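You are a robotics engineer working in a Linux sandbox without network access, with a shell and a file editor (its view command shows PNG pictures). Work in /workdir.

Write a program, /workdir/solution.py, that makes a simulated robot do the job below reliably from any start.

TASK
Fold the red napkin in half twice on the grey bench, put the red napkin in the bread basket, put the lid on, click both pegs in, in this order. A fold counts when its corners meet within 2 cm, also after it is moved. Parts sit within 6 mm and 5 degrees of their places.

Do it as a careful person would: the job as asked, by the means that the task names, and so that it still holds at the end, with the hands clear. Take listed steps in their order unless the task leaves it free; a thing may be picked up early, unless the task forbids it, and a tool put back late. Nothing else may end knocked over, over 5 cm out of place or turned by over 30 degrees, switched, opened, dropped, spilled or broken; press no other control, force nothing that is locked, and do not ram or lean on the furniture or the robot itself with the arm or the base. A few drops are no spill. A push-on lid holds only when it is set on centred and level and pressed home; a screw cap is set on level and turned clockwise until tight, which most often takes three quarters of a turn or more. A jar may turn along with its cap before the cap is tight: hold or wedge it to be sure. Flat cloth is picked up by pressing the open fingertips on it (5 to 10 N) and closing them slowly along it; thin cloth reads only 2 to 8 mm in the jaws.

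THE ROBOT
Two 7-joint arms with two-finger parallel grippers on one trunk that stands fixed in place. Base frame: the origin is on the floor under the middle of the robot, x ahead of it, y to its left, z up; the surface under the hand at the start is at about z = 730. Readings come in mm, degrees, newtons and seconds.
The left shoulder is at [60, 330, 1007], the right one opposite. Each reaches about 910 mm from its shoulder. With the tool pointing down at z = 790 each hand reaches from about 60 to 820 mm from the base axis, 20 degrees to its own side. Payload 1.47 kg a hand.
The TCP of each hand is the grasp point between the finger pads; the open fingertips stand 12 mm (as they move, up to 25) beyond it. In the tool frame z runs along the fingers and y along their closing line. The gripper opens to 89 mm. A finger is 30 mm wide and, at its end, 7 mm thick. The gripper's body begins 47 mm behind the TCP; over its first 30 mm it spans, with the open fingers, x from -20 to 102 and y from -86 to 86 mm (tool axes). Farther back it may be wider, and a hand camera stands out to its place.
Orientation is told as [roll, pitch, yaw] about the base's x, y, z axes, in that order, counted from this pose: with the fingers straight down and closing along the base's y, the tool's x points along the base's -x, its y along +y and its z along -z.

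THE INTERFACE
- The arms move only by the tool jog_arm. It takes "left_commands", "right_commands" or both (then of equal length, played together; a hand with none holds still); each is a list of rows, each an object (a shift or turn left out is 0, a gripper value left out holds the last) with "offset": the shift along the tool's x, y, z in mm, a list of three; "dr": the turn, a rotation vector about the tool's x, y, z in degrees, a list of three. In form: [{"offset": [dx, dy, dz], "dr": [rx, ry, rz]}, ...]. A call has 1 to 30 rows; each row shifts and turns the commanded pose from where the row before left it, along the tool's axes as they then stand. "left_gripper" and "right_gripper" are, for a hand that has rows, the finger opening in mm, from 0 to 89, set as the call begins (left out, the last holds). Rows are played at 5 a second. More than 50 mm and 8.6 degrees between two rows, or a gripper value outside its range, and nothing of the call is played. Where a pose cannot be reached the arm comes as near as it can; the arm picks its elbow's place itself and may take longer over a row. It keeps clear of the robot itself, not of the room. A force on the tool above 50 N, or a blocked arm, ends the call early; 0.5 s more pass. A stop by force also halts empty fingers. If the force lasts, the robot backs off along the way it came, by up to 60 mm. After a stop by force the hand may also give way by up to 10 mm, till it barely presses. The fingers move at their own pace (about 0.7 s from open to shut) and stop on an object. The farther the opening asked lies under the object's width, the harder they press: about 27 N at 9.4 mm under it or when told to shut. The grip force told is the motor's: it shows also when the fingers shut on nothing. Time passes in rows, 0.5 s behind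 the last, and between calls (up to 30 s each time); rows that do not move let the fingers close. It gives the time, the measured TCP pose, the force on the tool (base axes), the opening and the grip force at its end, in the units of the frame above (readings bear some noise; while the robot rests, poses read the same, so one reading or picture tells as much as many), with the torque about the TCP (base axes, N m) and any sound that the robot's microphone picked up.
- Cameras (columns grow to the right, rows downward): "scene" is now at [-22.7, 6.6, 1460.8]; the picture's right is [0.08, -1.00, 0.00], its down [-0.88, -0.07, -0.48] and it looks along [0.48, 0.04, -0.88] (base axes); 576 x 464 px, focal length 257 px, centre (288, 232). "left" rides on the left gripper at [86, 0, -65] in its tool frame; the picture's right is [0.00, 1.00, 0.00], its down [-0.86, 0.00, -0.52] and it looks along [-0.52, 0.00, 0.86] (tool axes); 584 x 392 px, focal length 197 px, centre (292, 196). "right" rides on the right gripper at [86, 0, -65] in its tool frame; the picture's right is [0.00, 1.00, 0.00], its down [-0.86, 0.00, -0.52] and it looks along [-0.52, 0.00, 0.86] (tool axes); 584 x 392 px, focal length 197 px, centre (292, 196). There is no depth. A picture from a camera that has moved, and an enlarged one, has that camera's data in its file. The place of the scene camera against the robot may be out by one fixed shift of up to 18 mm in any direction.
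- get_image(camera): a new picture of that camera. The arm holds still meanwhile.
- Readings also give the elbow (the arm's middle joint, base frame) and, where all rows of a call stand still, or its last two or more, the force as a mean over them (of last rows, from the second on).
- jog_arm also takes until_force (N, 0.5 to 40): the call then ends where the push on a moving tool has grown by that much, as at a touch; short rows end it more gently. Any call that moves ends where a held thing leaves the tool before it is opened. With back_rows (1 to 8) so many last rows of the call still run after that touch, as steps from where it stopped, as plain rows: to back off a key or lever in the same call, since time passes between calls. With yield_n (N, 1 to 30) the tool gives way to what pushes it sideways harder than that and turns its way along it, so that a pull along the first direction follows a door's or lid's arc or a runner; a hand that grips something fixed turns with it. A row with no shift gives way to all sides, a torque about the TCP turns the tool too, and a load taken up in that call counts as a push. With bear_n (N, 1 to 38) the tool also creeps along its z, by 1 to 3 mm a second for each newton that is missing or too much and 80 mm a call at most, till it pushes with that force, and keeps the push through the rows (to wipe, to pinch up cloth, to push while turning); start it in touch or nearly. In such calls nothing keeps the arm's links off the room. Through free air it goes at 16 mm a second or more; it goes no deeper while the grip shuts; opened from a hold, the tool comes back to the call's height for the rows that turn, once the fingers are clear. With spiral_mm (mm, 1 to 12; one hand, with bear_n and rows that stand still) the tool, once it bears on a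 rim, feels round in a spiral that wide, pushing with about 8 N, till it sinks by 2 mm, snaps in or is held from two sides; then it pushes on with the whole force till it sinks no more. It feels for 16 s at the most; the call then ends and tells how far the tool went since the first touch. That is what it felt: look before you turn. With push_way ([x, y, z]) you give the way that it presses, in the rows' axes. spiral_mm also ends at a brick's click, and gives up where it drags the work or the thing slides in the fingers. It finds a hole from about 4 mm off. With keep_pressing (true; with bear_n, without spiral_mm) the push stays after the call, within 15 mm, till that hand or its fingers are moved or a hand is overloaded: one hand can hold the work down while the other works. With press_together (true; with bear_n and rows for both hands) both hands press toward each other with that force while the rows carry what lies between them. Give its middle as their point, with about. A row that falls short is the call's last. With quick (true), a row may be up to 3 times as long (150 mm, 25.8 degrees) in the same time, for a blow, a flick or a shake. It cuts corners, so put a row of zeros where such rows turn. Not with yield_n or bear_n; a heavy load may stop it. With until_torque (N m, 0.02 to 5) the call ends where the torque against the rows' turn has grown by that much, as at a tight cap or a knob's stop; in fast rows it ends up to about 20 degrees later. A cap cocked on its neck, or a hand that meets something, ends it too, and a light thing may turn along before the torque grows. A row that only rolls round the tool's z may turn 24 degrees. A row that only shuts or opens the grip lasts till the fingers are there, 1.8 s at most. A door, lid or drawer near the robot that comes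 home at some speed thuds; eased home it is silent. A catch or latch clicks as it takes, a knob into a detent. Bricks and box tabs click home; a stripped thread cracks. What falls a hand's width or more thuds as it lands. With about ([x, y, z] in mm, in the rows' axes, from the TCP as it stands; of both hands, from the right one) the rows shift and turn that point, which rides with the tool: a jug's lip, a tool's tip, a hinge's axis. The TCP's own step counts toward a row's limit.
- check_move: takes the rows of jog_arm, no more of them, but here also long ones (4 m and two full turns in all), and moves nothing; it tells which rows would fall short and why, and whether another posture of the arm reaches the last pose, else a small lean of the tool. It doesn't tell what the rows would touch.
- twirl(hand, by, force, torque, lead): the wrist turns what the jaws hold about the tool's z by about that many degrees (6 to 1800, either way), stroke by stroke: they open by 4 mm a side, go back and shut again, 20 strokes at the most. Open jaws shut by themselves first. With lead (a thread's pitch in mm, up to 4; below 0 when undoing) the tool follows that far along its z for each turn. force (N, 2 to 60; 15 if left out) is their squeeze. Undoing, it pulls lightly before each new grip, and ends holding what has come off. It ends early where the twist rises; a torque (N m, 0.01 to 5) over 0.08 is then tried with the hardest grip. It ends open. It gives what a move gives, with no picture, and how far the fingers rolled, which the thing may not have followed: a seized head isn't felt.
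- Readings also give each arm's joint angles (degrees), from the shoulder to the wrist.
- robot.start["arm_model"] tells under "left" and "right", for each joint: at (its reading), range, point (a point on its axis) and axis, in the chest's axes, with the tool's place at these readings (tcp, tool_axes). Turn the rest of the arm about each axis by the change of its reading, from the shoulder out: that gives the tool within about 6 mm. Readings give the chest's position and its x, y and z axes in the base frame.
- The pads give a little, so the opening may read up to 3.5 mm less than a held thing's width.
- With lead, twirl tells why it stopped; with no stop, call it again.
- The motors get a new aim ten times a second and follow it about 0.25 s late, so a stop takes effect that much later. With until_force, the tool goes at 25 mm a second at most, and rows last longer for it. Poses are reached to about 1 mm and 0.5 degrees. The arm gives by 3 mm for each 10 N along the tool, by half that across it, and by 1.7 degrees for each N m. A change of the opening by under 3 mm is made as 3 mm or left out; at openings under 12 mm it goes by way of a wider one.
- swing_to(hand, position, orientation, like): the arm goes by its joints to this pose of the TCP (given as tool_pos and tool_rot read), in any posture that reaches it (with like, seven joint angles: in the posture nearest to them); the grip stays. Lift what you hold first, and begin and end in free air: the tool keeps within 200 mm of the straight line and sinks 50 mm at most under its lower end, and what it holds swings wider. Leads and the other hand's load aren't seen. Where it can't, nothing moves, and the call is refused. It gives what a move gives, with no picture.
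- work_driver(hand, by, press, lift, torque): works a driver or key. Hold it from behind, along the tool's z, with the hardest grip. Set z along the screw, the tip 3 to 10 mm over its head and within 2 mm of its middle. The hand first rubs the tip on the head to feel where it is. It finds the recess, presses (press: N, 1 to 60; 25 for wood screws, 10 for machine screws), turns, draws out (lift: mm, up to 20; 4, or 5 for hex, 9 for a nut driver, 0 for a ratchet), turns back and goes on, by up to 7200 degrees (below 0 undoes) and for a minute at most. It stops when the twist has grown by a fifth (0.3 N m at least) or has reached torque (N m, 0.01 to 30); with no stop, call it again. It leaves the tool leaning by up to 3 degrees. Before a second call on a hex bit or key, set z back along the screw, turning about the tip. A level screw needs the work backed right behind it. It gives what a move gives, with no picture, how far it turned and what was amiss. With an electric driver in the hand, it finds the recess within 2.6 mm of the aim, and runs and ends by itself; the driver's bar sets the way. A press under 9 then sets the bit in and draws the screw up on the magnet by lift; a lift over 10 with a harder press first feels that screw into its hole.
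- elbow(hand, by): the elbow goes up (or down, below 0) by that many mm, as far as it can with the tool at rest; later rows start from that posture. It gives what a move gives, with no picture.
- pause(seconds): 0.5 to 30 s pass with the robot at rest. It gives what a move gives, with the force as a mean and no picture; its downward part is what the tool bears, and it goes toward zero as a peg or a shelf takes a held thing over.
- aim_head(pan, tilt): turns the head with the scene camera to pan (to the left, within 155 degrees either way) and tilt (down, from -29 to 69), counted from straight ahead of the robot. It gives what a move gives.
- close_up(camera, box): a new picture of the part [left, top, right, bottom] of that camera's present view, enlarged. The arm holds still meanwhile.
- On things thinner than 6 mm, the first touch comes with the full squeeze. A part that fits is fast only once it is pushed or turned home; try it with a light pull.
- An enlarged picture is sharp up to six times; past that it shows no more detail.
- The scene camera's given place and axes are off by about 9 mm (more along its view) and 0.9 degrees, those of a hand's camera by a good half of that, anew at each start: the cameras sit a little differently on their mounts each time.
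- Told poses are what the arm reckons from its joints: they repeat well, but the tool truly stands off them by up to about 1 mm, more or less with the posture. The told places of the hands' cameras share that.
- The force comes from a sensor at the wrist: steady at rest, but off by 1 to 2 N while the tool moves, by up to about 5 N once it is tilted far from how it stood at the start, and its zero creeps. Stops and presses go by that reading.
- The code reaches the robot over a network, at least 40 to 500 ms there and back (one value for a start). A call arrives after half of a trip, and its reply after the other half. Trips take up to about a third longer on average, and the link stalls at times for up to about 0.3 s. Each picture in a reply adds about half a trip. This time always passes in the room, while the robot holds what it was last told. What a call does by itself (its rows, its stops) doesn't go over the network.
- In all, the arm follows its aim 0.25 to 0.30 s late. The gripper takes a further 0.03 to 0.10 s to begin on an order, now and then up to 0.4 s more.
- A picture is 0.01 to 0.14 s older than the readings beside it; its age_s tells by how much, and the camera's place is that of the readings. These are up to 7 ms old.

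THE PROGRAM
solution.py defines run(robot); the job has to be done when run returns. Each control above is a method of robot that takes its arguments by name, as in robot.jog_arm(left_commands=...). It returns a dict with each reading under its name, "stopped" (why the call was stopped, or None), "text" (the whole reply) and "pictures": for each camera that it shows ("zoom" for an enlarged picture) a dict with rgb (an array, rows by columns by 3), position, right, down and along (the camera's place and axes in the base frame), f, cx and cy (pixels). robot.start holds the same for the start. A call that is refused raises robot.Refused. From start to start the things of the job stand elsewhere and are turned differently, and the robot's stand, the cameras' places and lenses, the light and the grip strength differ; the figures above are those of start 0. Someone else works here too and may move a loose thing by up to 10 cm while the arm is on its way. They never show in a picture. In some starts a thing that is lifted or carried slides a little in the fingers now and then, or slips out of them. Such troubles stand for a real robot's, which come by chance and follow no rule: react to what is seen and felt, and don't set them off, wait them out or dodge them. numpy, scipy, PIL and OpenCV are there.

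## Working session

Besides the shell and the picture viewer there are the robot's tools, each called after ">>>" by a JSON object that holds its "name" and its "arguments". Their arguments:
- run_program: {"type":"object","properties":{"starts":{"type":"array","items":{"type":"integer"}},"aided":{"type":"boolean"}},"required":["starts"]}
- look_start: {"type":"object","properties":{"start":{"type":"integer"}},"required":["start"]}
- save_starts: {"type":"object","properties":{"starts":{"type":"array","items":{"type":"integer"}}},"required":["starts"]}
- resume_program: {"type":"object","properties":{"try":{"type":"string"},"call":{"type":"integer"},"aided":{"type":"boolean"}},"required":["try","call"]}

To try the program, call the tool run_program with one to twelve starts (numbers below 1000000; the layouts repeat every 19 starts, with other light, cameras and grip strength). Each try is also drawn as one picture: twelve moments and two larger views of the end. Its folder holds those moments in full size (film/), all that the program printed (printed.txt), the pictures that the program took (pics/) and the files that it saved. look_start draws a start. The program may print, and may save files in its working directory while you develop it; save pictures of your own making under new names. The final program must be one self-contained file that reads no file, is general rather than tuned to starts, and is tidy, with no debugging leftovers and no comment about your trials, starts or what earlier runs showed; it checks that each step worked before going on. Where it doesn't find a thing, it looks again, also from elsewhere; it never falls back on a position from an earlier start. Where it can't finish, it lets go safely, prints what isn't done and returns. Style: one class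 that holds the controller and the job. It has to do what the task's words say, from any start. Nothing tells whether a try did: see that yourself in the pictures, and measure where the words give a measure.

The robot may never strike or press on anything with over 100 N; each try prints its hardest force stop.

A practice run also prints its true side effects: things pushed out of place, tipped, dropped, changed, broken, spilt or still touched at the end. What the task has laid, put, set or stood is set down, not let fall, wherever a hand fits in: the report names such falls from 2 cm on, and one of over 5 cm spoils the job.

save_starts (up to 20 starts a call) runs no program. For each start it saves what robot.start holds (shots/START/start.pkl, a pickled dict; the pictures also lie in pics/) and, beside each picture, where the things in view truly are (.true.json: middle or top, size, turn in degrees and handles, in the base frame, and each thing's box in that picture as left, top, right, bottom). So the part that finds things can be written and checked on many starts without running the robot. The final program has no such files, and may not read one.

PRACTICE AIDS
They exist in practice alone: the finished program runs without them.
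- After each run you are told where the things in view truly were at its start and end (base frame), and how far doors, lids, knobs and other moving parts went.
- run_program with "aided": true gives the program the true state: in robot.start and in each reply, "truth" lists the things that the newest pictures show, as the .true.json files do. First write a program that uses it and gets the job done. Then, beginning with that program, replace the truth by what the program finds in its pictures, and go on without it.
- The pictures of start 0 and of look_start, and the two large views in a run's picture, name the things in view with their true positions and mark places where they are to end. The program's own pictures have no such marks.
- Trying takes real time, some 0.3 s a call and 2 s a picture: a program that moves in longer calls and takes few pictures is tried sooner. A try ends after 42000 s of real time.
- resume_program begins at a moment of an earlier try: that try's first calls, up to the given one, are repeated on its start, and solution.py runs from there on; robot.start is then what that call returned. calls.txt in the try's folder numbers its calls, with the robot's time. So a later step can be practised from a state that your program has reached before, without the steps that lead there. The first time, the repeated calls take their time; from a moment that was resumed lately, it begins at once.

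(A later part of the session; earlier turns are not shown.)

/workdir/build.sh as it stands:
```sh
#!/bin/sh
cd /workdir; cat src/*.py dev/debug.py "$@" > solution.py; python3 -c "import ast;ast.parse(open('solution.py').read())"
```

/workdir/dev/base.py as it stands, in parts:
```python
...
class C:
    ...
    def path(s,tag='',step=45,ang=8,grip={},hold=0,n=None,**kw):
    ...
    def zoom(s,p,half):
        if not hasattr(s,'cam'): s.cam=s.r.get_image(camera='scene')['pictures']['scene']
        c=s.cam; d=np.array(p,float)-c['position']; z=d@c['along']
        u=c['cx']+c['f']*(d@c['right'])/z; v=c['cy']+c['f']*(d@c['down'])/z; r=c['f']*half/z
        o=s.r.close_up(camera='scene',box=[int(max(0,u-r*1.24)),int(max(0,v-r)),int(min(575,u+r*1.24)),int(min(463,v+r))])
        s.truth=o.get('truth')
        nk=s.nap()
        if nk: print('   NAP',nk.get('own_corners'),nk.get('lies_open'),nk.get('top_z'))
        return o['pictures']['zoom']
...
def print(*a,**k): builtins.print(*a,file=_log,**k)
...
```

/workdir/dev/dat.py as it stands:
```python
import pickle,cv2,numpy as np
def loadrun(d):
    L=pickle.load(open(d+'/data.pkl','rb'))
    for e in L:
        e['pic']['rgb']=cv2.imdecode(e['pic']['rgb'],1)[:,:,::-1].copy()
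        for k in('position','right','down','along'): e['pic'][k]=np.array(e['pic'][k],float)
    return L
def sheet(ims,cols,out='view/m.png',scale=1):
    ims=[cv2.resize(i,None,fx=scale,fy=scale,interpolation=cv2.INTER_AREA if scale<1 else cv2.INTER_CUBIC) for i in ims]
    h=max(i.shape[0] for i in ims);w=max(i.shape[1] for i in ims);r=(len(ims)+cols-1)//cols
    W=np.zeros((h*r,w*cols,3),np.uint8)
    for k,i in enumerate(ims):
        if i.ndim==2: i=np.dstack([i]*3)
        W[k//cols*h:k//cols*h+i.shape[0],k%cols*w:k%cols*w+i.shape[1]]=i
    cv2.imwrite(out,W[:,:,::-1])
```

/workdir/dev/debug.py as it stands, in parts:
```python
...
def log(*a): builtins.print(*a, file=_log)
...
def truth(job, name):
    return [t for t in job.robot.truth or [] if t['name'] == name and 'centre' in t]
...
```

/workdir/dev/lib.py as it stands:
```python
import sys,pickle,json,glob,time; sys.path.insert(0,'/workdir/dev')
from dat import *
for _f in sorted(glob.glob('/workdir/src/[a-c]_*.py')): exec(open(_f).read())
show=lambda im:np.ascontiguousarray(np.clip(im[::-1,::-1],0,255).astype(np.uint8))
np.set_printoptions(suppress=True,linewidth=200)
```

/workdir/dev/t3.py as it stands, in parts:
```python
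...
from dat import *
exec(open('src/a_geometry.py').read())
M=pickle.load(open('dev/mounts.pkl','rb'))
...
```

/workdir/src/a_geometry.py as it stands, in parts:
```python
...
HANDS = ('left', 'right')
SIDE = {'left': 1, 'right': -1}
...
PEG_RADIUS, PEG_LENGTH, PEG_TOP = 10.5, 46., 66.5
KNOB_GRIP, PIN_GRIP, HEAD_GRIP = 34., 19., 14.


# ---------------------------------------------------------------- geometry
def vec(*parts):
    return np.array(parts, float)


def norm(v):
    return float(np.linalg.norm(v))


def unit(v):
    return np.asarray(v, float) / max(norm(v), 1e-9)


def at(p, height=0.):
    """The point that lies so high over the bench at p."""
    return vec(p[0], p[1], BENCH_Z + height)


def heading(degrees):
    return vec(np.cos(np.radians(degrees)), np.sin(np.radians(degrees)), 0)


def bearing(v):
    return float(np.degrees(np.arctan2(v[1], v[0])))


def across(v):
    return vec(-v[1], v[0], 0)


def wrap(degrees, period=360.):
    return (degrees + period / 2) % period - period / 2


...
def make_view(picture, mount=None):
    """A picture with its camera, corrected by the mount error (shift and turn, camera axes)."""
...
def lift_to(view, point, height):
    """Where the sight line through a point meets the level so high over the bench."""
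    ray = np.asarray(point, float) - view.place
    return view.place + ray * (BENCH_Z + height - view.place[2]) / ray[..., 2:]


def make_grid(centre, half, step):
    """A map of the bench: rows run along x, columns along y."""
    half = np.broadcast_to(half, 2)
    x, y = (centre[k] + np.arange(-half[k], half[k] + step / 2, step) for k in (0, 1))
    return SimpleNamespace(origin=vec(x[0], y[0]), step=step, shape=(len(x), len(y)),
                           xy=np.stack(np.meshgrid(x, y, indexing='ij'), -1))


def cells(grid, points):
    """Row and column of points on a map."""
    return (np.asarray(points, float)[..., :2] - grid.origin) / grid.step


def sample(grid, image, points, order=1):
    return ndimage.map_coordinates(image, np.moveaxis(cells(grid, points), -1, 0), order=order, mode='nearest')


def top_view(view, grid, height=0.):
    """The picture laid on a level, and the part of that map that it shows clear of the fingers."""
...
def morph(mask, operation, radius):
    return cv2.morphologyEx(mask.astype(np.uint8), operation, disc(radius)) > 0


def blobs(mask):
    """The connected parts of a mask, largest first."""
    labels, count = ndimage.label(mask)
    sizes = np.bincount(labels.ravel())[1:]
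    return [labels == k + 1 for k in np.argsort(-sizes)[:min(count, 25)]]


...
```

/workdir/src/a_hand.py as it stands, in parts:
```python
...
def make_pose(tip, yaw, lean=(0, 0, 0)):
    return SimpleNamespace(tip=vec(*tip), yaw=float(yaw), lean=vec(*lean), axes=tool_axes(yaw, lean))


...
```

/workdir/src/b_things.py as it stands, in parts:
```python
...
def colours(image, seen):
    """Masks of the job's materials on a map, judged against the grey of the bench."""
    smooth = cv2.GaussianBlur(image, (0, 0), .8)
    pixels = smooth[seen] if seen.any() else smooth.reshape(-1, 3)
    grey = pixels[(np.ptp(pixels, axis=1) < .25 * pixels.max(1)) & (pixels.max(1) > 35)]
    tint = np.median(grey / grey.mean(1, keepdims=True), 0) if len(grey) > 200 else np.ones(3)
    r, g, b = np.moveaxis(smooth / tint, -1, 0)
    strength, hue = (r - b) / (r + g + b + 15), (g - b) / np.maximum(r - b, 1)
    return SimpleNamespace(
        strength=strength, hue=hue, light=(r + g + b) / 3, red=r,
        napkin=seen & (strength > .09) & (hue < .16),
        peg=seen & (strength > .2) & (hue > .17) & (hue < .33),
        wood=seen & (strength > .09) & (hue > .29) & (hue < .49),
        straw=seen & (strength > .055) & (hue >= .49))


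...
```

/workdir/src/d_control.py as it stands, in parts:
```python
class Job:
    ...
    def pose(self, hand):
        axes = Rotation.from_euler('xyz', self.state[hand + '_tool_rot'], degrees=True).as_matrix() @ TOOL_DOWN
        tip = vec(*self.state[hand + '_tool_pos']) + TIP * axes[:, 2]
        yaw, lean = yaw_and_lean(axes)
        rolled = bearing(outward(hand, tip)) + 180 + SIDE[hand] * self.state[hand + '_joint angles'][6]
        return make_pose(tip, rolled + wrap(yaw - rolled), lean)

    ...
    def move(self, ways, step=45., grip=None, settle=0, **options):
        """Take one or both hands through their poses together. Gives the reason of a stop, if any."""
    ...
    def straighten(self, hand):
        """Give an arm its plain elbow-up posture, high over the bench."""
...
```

View /workdir/view/m.png

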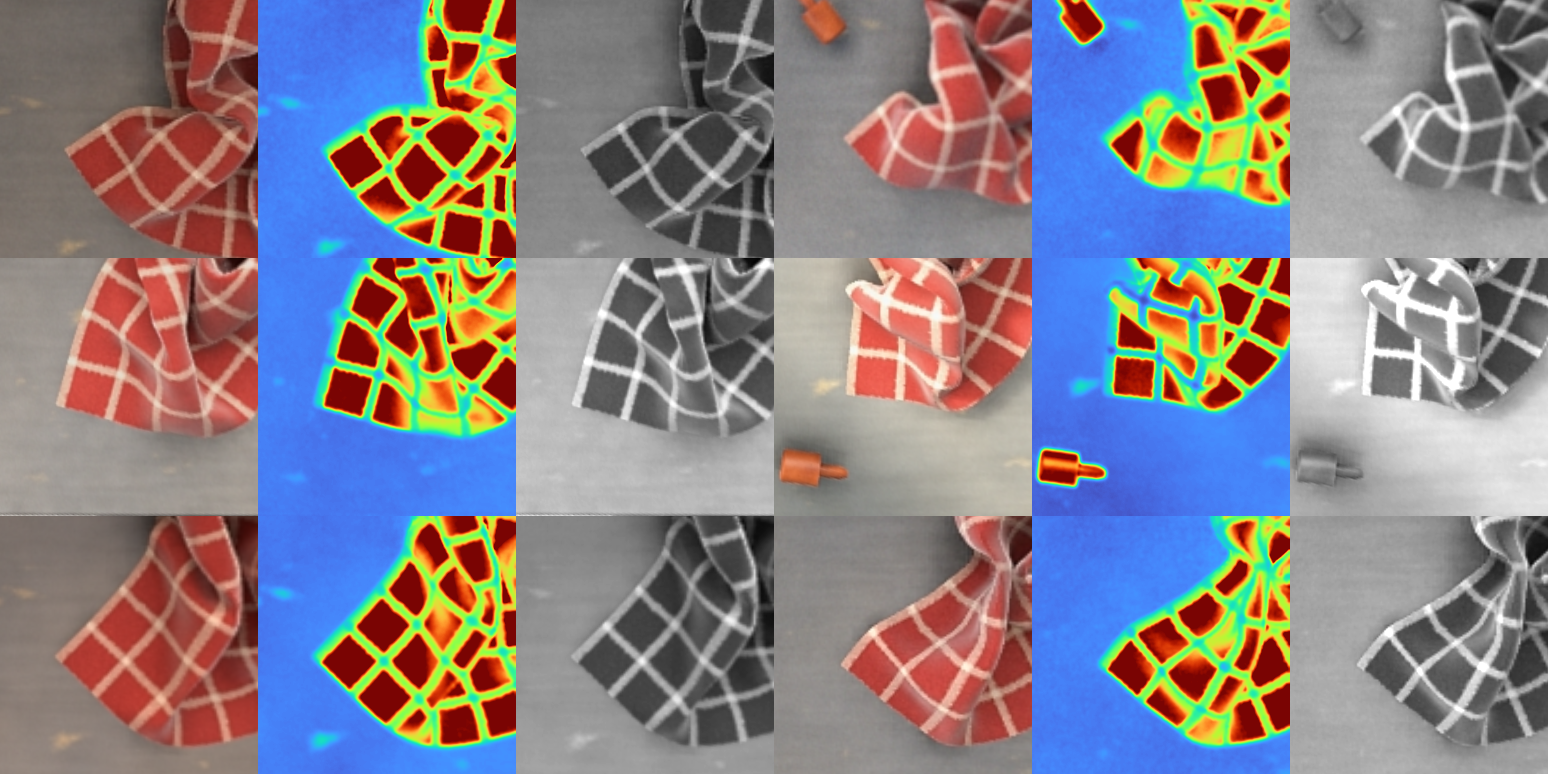

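```bash
cd /workdir; ls runs | cut -d_ -f1 | uniq -c | tr -s ' \n' ' '; echo; grep -H "RES pinch2\|RES pass" runs/00[6-9]*/log.txt | cut -c6-150 | head -40; cat dev/r5.py; grep -h -m3 -A6 "check_move\| chec " runs/*/log.txt | head -20
```

```text
 1 002 1 003 4 004 12 005 1 006 1 007 1 008 1 009 1 010 1 011 12 012 1 013 1 014 1 015 1 016 1 017 1 018 1 019 1 020 1 021 1 022 1 023 1 024 1 025 12 026 3 027 2 028 1 029 1 030 1 031 1 032 1 033 1 034 1 035 1 036 1 037 1 038 
def main(job):
    restore(job, '../030_start26/state_g.pkl')
    hole = job.basket.holes[0]; log(hole)
    def shots():
        job.picture('right', hole + UP * 20, 40); log([(t['name'][-6:], t['centre'], t['tilt'], t['yaw']) for t in job.robot.truth if 'tilt' in t][:3:2], job.pose('right').tip)
    shots()
    p = job.hole_pose(vec(494.3, -426.3, 764), (3, -HEAD_GRIP), 0, 36)
    for z in (20, 16, 14, 12, 10, 8, 6):
        job.move({'right': shifted(p, UP * z)}, settle=2); shots()
```

```bash
cd /workdir; grep -H "RES" runs/005*/log.txt | cut -c10-170 | sed 's/\/log.txt:RES//' | head -70; sed -n 1,200p runs/012_start0/log.txt 2>/dev/null | grep RES | head; ls runs/005_start0 runs/012* | head -20
```

```text
RES pinch1 [2.8, 2.0]
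RES pass1 sides 197 314 313 259 diag 353 399 z [0, 8, 1, 1] open 0.74 top 25.0
RES pinch2 30 [0.0, 0.4]
RES pinch2 70 [12.4, 2.8]
runs/005_start0:
calls.txt
film.png
log.txt
printed.txt
solution.py

runs/012_start0:
calls.txt
film
film.png
log.txt
pics
printed.txt
solution.py

runs/012_start114:
calls.txt
film
film.png
```

```bash
cd /workdir; cat > dev/k1.py <<'E'
def main(job):
    for h in HANDS: job.straighten(h)
    def pair(c, d, lean=0, turn=0, fwd=0):
        e = heading(90 + turn)
        return {h: make_pose(vec(*c) + SIDE[h] * e * d / 2, 180 + SIDE[h] * 90 + turn, -SIDE[h] * e * lean + vec(fwd, 0, 0)) for h in HANDS}
    def test(tag, g):
        try: s = job.move(g, settle=1)
        except RuntimeError as e: s = str(e)
        log('RES', tag, [round(norm(job.pose(h).tip - g[h].tip)) for h in HANDS], round(norm(job.pose('left').tip - job.pose('right').tip)), s[:40])
    c = (450, 0, 900)
    for lean in (0, 10, 20, 30):
        test(('wide', lean), pair(c, 220, lean)); test(('close', lean), pair(c, 50, lean))
    test('wide', pair(c, 220))
    for turn in (45, 80, 0, -45, -80, 0): test(('turn', turn), pair(c, 190, 0, turn))
    for x, z in ((300, 1130), (230, 1130), (170, 1130), (170, 1030), (120, 1030), (230, 900), (230, 850), (300, 900)): test(('near', x, z), pair((x, 60, z), 260))
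E
./build.sh dev/k1.py
```

```text
(no output)
```

>>> {"name": "run_program", "arguments": {"starts": [20], "aided": true}}

```text
start 20: the program ran to its end; ended at 55 s after 27 calls; force stops 0; side effects: none; picture: runs/039_start20/film.png
truly, at the start (base frame, mm): red napkin middle [487.0, -15.0, 752.0], its own corners [[581.0, 15.0, 745.0], [512.0, -66.0, 731.0], [494.0, -62.0, 778.0], [433.0, 114.0, 731.0]], 26% lying open; grey bench top [525.0, 40.0, 730.0], turned -90.0 degrees; bread basket top [464.0, -425.0, 734.0], turned -170.0 degrees; bread basket middle [464.0, -425.0, 757.0], turned -170.0 degrees; woven basket lid middle [439.0, 481.0, 757.0], turned -178.0 degrees; red lid peg middle [617.0, 142.0, 740.0], turned 132.0 degrees; red lid peg middle [373.0, 201.0, 740.0], turned 159.0 degrees
truly, at the end (base frame, mm): red napkin middle [487.0, -15.0, 752.0], its own corners [[581.0, 15.0, 745.0], [512.0, -66.0, 731.0], [494.0, -62.0, 778.0], [433.0, 114.0, 731.0]], 26% lying open; grey bench top [525.0, 40.0, 730.0], turned -90.0 degrees; bread basket middle [464.0, -425.0, 757.0], turned -170.0 degrees; woven basket lid middle [439.0, 481.0, 757.0], turned -178.0 degrees; red lid peg middle [617.0, 142.0, 740.0], turned 132.0 degrees; red lid peg middle [373.0, 201.0, 740.0], turned 159.0 degrees
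```

```bash
cd /workdir; grep RES runs/039_start20/log.txt; grep ">" runs/039_start20/log.txt | cut -c1-260 | sort | uniq | head -8; grep -B2 "RES ('near" runs/039_start20/log.txt | grep -o "J.*" | head -16
```

```text
RES ('wide', 0) [2, 2] 219 
RES ('close', 0) [29, 22] 101 
RES ('wide', 10) [13, 14] 197 
RES ('close', 10) [7, 8] 62 
RES ('wide', 20) [8, 9] 207 
RES ('close', 20) [1, 1] 49 
RES ('wide', 30) [1, 1] 222 
RES ('close', 30) [1, 0] 49 
RES wide [1, 1] 220 
RES ('turn', 45) [1, 1] 190 
RES ('turn', 80) [0, 1] 190 
RES ('turn', 0) [1, 1] 191 
RES ('turn', -45) [1, 1] 190 
RES ('turn', -80) [1, 0] 190 
RES ('turn', 0) [0, 1] 190 
RES ('near', 300, 1130) [2, 1] 258 
RES ('near', 230, 1130) [0, 1] 260 
RES ('near', 170, 1130) [1, 1] 261 
RES ('near', 170, 1030) [1, 1] 261 
RES ('near', 120, 1030) [0, 1] 259 
RES ('near', 230, 900) [1, 1] 260 
RES ('near', 230, 850) [1, 1] 260 
RES ('near', 300, 900) [0, 1] 260 
      > left hand out of reach, approached as far as the arm can: row 2 (row 2: the arm would meet the other arm; short by 17.0 mm and 0.0 degrees)
      > right hand out of reach, approached as far as the arm can: row 2 (row 2: the arm would meet the other arm; short by 11.0 mm and 0.0 degrees)
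J[-32, -48, 32, 115, 24, 107, 88]
J[-34, -44, 47, 105, 32, 106, 104]
J[-26, -59, 26, 120, 24, 114, 88]
J[-25, -53, 40, 110, 34, 112, 106]
J[-23, -67, 22, 122, 24, 121, 89]
J[-19, -60, 36, 113, 35, 117, 108]
J[-20, -80, 27, 142, 29, 114, 88]
J[-16, -71, 42, 132, 42, 108, 106]
J[-3, -82, 23, 144, 25, 115, 102]
J[-10, -77, 40, 132, 42, 113, 111]
J[2, -62, 32, 163, 29, 77, 101]
J[-22, -72, 60, 146, 56, 91, 98]
J[4, -59, 38, 169, 35, 67, 101]
J[-21, -74, 68, 150, 63, 86, 96]
J[-9, -45, 35, 155, 26, 67, 97]
J[-36, -66, 65, 139, 56, 87, 91]
```

```bash
cd /workdir; python3 - <<'E'
import re
s=open('src/a_geometry.py').read()
s=s.replace("KNOB_GRIP, PIN_GRIP, HEAD_GRIP = 34., 19., 14.\n","KNOB_GRIP, PIN_GRIP, HEAD_GRIP = 34., 19., 14.\nNAPKIN, CHECK, STRIPE = 340., 34., 6.\n")
open('src/a_geometry.py','w').write(s)
s=open('src/b_things.py').read()
s=s.replace("strength=strength, hue=hue, light=(r + g + b) / 3, red=r,","strength=strength, hue=hue, red=r, redness=(r - g) / (r + g + 10),")
open('src/b_things.py','w').write(s)
E
grep -n "\.light" src/*.py
cat > src/c_cloth.py <<'E'


# ---------------------------------------------------------------- reading the napkin

def map_napkin(view, grid, height=2.):
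    """The napkin as a picture shows it, or None: mask, outline (anticlockwise), and redness (1: a red check)."""
    look = colours(*top_view(view, grid, height))
    peg = morph(morph(look.peg, cv2.MORPH_OPEN, 6 / grid.step), cv2.MORPH_DILATE, 3 / grid.step)
    red = morph(morph(look.napkin & ~peg, cv2.MORPH_CLOSE, 6 / grid.step), cv2.MORPH_OPEN, 3 / grid.step)
    parts = blobs(red)
    if not parts or parts[0].sum() * grid.step ** 2 < 60 ** 2:
        return None
    redness = look.redness / np.percentile(look.redness[parts[0]], 80)
    mask = parts[0] | (morph(parts[0], cv2.MORPH_DILATE, 6 / grid.step) & (redness > .17) & ~peg)
    mask = ndimage.binary_fill_holes(morph(mask, cv2.MORPH_CLOSE, 5 / grid.step))
    border = max(cv2.findContours(mask.astype(np.uint8), cv2.RETR_EXTERNAL, cv2.CHAIN_APPROX_NONE)[0], key=len)
    line = ndimage.gaussian_filter1d(grid.origin + border[:, 0, ::-1] * grid.step, 2, axis=0, mode='wrap')
    line = line if cv2.contourArea(line.astype(np.float32), True) > 0 else line[::-1]
    way = np.r_[0, np.cumsum(np.linalg.norm(np.diff(line, axis=0), axis=1))]
    outline = np.column_stack([np.interp(np.arange(0, way[-1]), way, line[:, k]) for k in (0, 1)])
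    return SimpleNamespace(grid=grid, mask=mask, redness=redness, outline=outline, area=mask.sum() * grid.step ** 2,
                           centre=at(grid.xy[mask].mean(0)))


def bends(outline, span):
    """By how many degrees an outline turns at each point, judged over span to either side (above 0: outward)."""
    before, after = outline - np.roll(outline, span, 0), np.roll(outline, -span, 0) - outline
    return wrap(np.degrees(np.arctan2(after[:, 1], after[:, 0]) - np.arctan2(before[:, 1], before[:, 0])))


def match_check(napkin, origin, way, side, offsets, turns, pattern):
    """Where a piece of the check pattern fits best near origin, its u along way and its v to that side.

    Gives the fit (1 at best), the origin and the way.
    """
    uv, wanted = pattern
    ways = np.array([heading(bearing(way) + turn)[:2] for turn in turns])
    frames = np.stack([ways, side * ways[:, ::-1] * (-1, 1)], 1)
    shifts = np.array([(u, v) for u in offsets[0] for v in offsets[1]])
    values = sample(napkin.grid, napkin.redness, origin[:2] + (shifts[:, None] + uv) @ frames[:, None])
    values -= values.mean(-1, keepdims=True)
    fit = values @ unit(wanted - wanted.mean()) / (np.linalg.norm(values, axis=-1) + 1e-6)
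    turn, shift = np.unravel_index(fit.argmax(), fit.shape)
    return float(fit.max()), at(origin[:2] + shifts[shift] @ frames[turn]), vec(*ways[turn], 0)


def check_pattern(u_range, v_range, corner):
    """Points around the first red check at the napkin's edge or corner, with their redness."""
    u, v = np.meshgrid(np.arange(*u_range, 1.), np.arange(*v_range, 1.), indexing='ij')
    redness = np.where((u % CHECK >= CHECK - STRIPE) | (v % CHECK >= CHECK - STRIPE), .3, 1.)
    redness[(v < 0) | (corner & (u < 0))] = .12
    redness = ndimage.gaussian_filter(redness, 1.5, mode='nearest')
    return np.column_stack([u[::2, ::2].ravel(), v[::2, ::2].ravel()]) + .5, redness[::2, ::2].ravel()


def is_cream(napkin, origin, way, inward):
    """Whether a cream stripe runs along the edge outside the red check at origin."""
    band = origin + np.arange(5, 25, 2.)[:, None] * way - 4.5 * inward
    return bool(np.median(sample(napkin.grid, napkin.redness, band)) > .15)


def find_corners(napkin):
    """The napkin's own corners that lie flat on the bare bench, best first.

    Each has its tip, the ways of its two edges and whether these are cream.
    """
    outline, pattern = napkin.outline, check_pattern((-5, 46), (-5, 46), True)
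    bend = bends(outline, 24)
    corners = []
    for k in np.flatnonzero((bend == ndimage.maximum_filter1d(bend, 41, mode='wrap')) & (bend > 55) & (bend < 125)):
        tip = outline[k]
        middle = unit(outline[(k + 24) % len(outline)] - tip) + unit(outline[k - 24] - tip)
        fit, origin, way = match_check(napkin, tip, heading(bearing(middle) - 45), 1, [np.arange(-6, 8, 1.5)] * 2,
                                       range(-15, 16, 3), pattern)
        ways = [way, across(way)]
        cream = [is_cream(napkin, origin, ways[j], ways[1 - j]) for j in (0, 1)]
        tip = origin - STRIPE * (cream[0] * ways[1] + cream[1] * ways[0])
        corners.append(SimpleNamespace(fit=fit, tip=tip, origin=origin, ways=ways, cream=cream, index=k))
    return sorted(corners, key=lambda corner: -corner.fit)


def follow_edge(napkin, corner, j):
    """The checks along one edge of a corner, as far as that edge lies open: (fit, point on the edge, way) of each."""
    side, pattern = 1 - 2 * j, check_pattern((-14, 42), (-10, 22), False)
    origin, way, checks = corner.origin, corner.ways[j], []
    for _ in range(9):
        fit, origin, way = match_check(napkin, origin + CHECK * way, way, side, (np.arange(-9, 3.1, 1.5), np.arange(-9, 9.1, 1.5)),
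                                       range(-30, 31, 5), pattern)
        outside = origin + 14 * way - 12 * side * across(way)
        if fit < .6 or sample(napkin.grid, napkin.mask.astype(float), [outside])[0] > .5:
            break
        checks.append((fit, origin + 14 * way - STRIPE * corner.cream[j] * side * across(way), way))
    return checks
E
cat > dev/cv.py <<'E'
from lib import *
def draw(view,grid,nap,truth=None,tag='',spots=None,s=1):
    im=np.clip(top_view(view,grid,2)[0],0,255).astype(np.uint8); im=cv2.resize(show(im),None,fx=s*grid.step,fy=s*grid.step,interpolation=cv2.INTER_AREA)
    def P(p):
        q=(vec(*grid.shape)-1-cells(grid,p))*s*grid.step; return int(q[1]),int(q[0])
    T=lambda t,p,c:cv2.putText(im,t,p,0,.38,c,1,cv2.LINE_AA)
    if nap is not None:
        for c in find_corners(nap):
            if c.fit<.5: continue
            T(f'{c.fit*100:.0f}',P(c.tip+vec(6,-6,0)),(255,255,0) if c.fit>.72 else (0,0,0))
            if c.fit<.65: continue
            for j in (0,1):
                cv2.line(im,P(c.tip),P(c.tip+25*c.ways[j]),(255,255,255) if c.cream[j] else (0,0,255),1,cv2.LINE_AA)
                for f,p,w in follow_edge(nap,c,j): cv2.circle(im,P(p),2,(0,255,0) if f>.8 else (255,255,0) if f>.7 else (0,0,0),-1)
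    if truth:
        for k,p in enumerate(truth['own_corners']): q=lift_to(view,p,2); cv2.circle(im,P(q),4,(0,255,255),1); T(str(k),P(q+vec(-14,-4,0)),(0,255,255))
    for p in spots or []: cv2.line(im,P(p.tip+25*heading(p.yaw+90)),P(p.tip-25*heading(p.yaw+90)),(255,0,255),2)
    T(tag+(f" a{nap.area/340**2:.2f}" if nap is not None else ''),(2,11),(255,255,255))
    return im
E
cat > /tmp/v4.py <<'E'
import sys; sys.path.insert(0,'/workdir/dev')
from cv import *
ims=[]
for s in range(20,32):
    L=loadrun(f'runs/026_start{s}'); e=L[11]
    v=make_view(e['pic']); t=[t for t in e['truth'] if t['name']=='red napkin'][0]
    g=make_grid(t['centre'],170,1.); t0=time.time(); nap=map_napkin(v,g); find_corners(nap); print(round(time.time()-t0,2),end=' ')
    ims.append(draw(v,g,nap,t,str(s)))
sheet(ims,4)
E
python3 /tmp/v4.py
```

```text
0.11 0.13 0.22 0.16 0.13 0.06 0.13 0.13 0.16 0.1 0.15 0.16 
```

View /workdir/view/m.png

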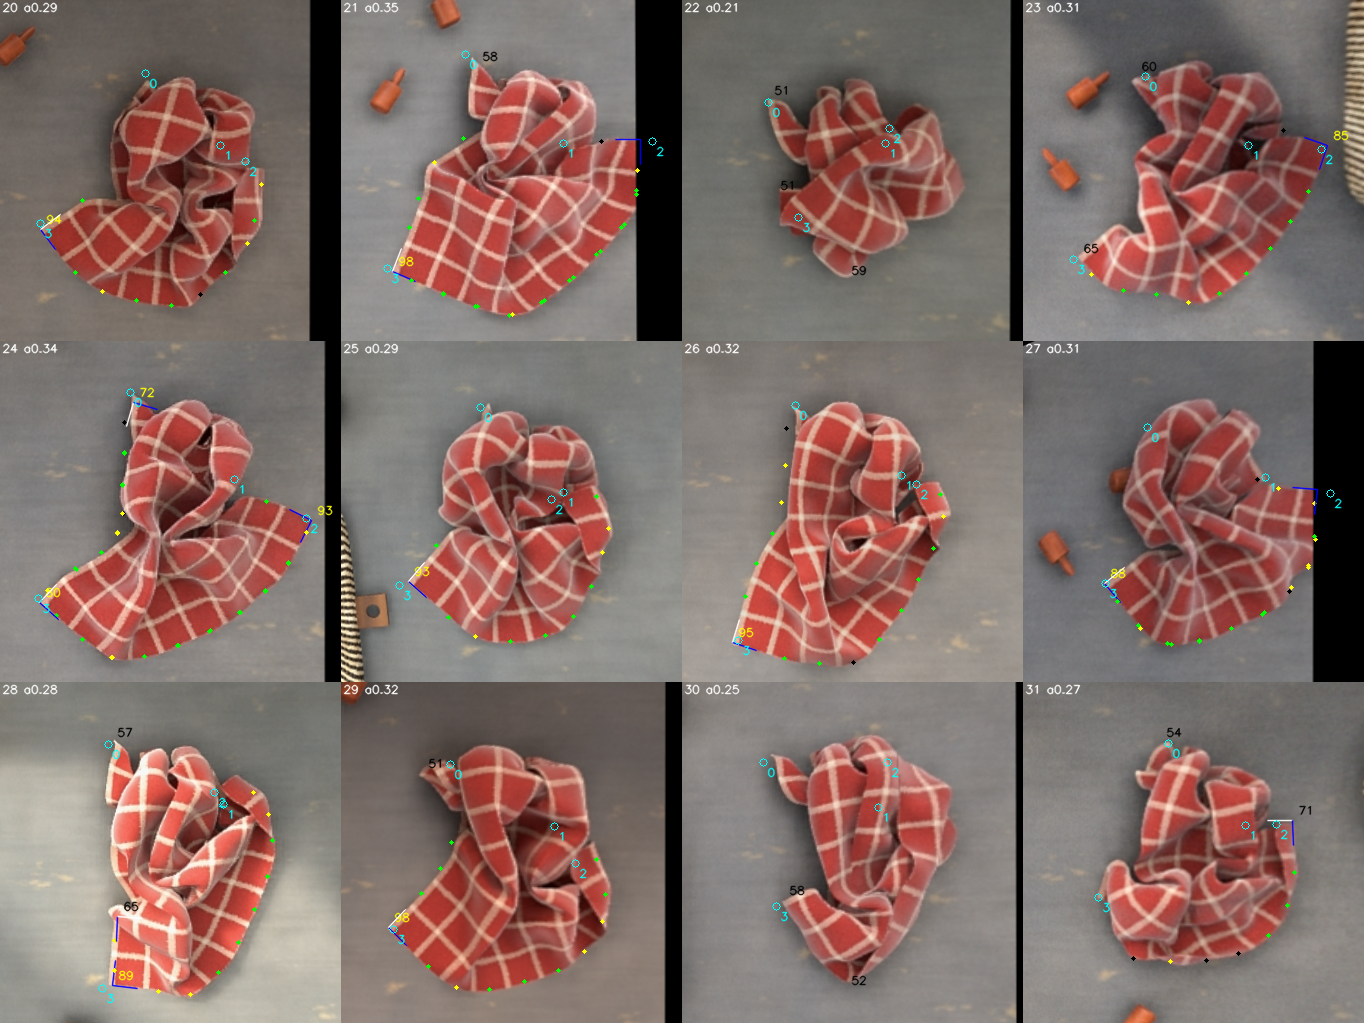

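```bash
cd /workdir; for f in e13 e14 e15; do echo "## $f"; cat dev/$f.py; done; for r in 016 017 018 019 025; do echo $r; grep -h "RES" runs/${r}_*/log.txt | cut -c1-190 | grep -v "RES un"; done
```

```text
## e13
def main(robot):
    c=C(robot); c.sync(); print(time.ctime())
    h='right'; R=rotm([0,0,90]); y=-80
    way=lambda w:[(V(x,y,730+z),R) for x,z in w]
    c.path('out',right=way([(300,200),(150,190),(150,70)]),hold=2); cs(c,'edge',(185,y,730),150)
    c.path('lay',right=way([(230,55),(340,45),(375,14)]),step=25); cs(c,'laid',(300,y,730),130)
    c.still('open',[h],1,grip={h:44})
    c.path('off',right=way([(390,25),(395,80)])+[(V(400,-280,920),R)])
    P=cs(c,'fold2',(300,y,730),130)
    print(time.ctime())
## e14
def main(robot):
    c=C(robot); c.sync(); print(time.ctime())
    P=cs(c,'start',(320,140,730),50)
    cs(c,'start',(320,-110,730),70)
    Rl=rotm([0,0,270]); Rr=rotm([0,0,90])
    def iron(i,j,f):
        e=unit(P[i]-P[j]); 
        c.path('over',left=[(P[i]-e*75+UP*45,Rl),(P[i]-e*75+UP*5,Rl)],right=[(P[j]+e*180+UP*45,Rr),(P[j]+e*180+UP*5,Rr)],grip=dict(left=0,right=0))
        c.still('pin',['right'],3,bear_n=25,keep_pressing=True)
        c.still('touch',['left'],3,bear_n=f)
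        c.path('pull',left=(c.pose('left')[0]+e*90,None),step=10,bear_n=f)
        c.path('up',**{h:(c.pose(h)[0]+UP*45,None) for h in LR}); away(c)
    iron(3,1,4)
    P=cs(c,'ironed',(320,140,730),50); cs(c,'ironed')
    print(time.ctime())
## e15
def main(robot):
    c=C(robot); c.sync(); print(time.ctime())
    Rl=rotm([0,0,270]); Rr=rotm([0,0,90])
    P=cs(c,'start')
    for side,tail,back in [('far',25,30),('near',40,40)]:
        op=70
        A,B=(P[0],P[1]) if side=='far' else (P[3],P[2])
        e=unit(A-B); d=np.cross(e,UP)*(1 if side=='far' else -1)
        tg=dict(left=(A-e*20-d*(tail+op/2),Rl),right=(B+e*20-d*(tail+op/2),Rr))
        print('RES',pinch(c,tg,op,lift=0))
        def both(way): return {h:[(p+d*x+UP*z,R) for x,z in way] for h,(p,R) in tg.items()}
        c.path('lift',**both([(-20,60),(-120,180)]),step=35,hold=1)
        c.path('lay',**both([(-10,70),(25,tail+5),(25-back,4)]),step=30); cs(c,'landed')
        c.still('touch',LR,2,bear_n=4)
        c.path('open',**{h:(c.pose(h)[0]+d*(op/2+10),None) for h in LR},n=4,grip=dict(left=op,right=op),bear_n=4)
        c.path('up',**{h:(c.pose(h)[0]+UP*45,None) for h in LR}); away(c)
        P=cs(c,side)
    print(time.ctime())
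016
RES [2.1, 2.7]
RES hang1 [[432, 175, 21], [412, -167, 20], [417, -166, 29], [425, 169, 41]] sides 342 10 335 22 diag 341 336 open 0.08 top 189.0
RES fold1 [[477, 179, 1], [465, -167, 1], [469, -165, 2], [490, 171, 2]] sides 346 4 336 15 diag 344 338 open 0.5 top 11.0
RES [4.5]
RES hang2 [[492, 89, 25], [492, 64, 25], [500, 63, 30], [490, 97, 40]] sides 25 9 36 17 diag 27 36 open 0.06 top 206.0
RES fold2 [[476, 25, 2], [479, 14, 1], [475, -25, 4], [485, 19, 2]] sides 11 39 45 10 diag 50 7 open 0.26 top 21.0
017
RES -65 160 [[495, 82, 3], [492, 55, 5], [502, 53, 10], [493, 90, 19]] sides 27 11 39 18 diag 30 37 open 0.06 top 186.0
RES -35 147 [[494, 85, 2], [491, 56, 1], [508, 48, 2], [497, 81, 9]] sides 29 18 35 8 diag 39 26 open 0.07 top 174.0
RES -5 135 [[474, 39, 1], [476, 19, 1], [479, -6, 1], [484, 37, 2]] sides 20 25 43 10 diag 45 19 open 0.1 top 161.0
RES 30 100 [[472, 41, 1], [473, 22, 1], [472, -3, 1], [482, 38, 2]] sides 19 25 42 10 diag 44 18 open 0.14 top 125.0
RES 60 70 [[472, 42, 1], [473, 23, 1], [471, -2, 1], [482, 40, 2]] sides 19 25 43 10 diag 44 19 open 0.18 top 97.0
RES 95 35 [[471, 42, 2], [472, 23, 1], [470, -2, 1], [482, 36, 2]] sides 19 25 39 12 diag 44 16 open 0.23 top 60.0
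018
RES edge [[113, -4, 11], [93, -16, 14], [68, -21, 11], [157, -4, 11]] sides 23 25 90 44 diag 48 65 open 0.15 top 103.0
RES laid [[238, -2, 1], [231, -7, 5], [235, -6, 7], [255, 0, 3]] sides 9 4 21 17 diag 7 25 open 0.22 top 47.0
RES fold2 [[238, -2, 1], [231, -7, 5], [236, -6, 7], [255, 0, 3]] sides 9 5 20 17 diag 7 25 open 0.26 top 22.0
019
RES start [[633, 167, 2], [625, -173, 1], [315, -168, 1], [305, 165, 1]] sides 340 310 333 328 diag 461 465 open 0.95 top 17.0
RES start [[633, 167, 2], [625, -173, 1], [315, -168, 1], [305, 165, 1]] sides 340 310 333 328 diag 461 465 open 0.95 top 17.0
RES ironed [[594, 183, 1], [623, -160, 1], [316, -157, 1], [347, 164, 1]] sides 344 307 322 247 diag 439 425 open 0.8 top 24.0
RES ironed [[594, 183, 1], [623, -160, 1], [316, -157, 1], [347, 164, 1]] sides 344 307 322 247 diag 439 425 open 0.8 top 24.0
025
RES [339.61839151 -64.76948685 731.2012946 ] 5.7 5.9
RES pinched [[269, 0, 2], [264, -9, 5], [269, -8, 5], [277, 2, 2]] sides 10 5 13 8 diag 8 17 open 0.17 top 43.0
RES hang [[303, 8, 79], [290, -7, 73], [285, 2, 84], [316, -8, 65]] sides 20 15 37 24 diag 19 27 open 0.09 top 169.0
RES drag [[397, -265, 5], [392, -274, 8], [393, -274, 9], [399, -279, 6]] sides 10 1 8 14 diag 10 8 open 0.13 top 76.0
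RES in [[384, -275, 5], [381, -286, 9], [380, -291, 9], [389, -287, 6]] sides 12 5 10 13 diag 16 8 open 0.14 top 52.0
RES end [[369, -285, 5], [365, -295, 7], [361, -300, 7], [375, -294, 5]] sides 10 6 15 10 diag 17 10 open 0.21 top 43.0
```

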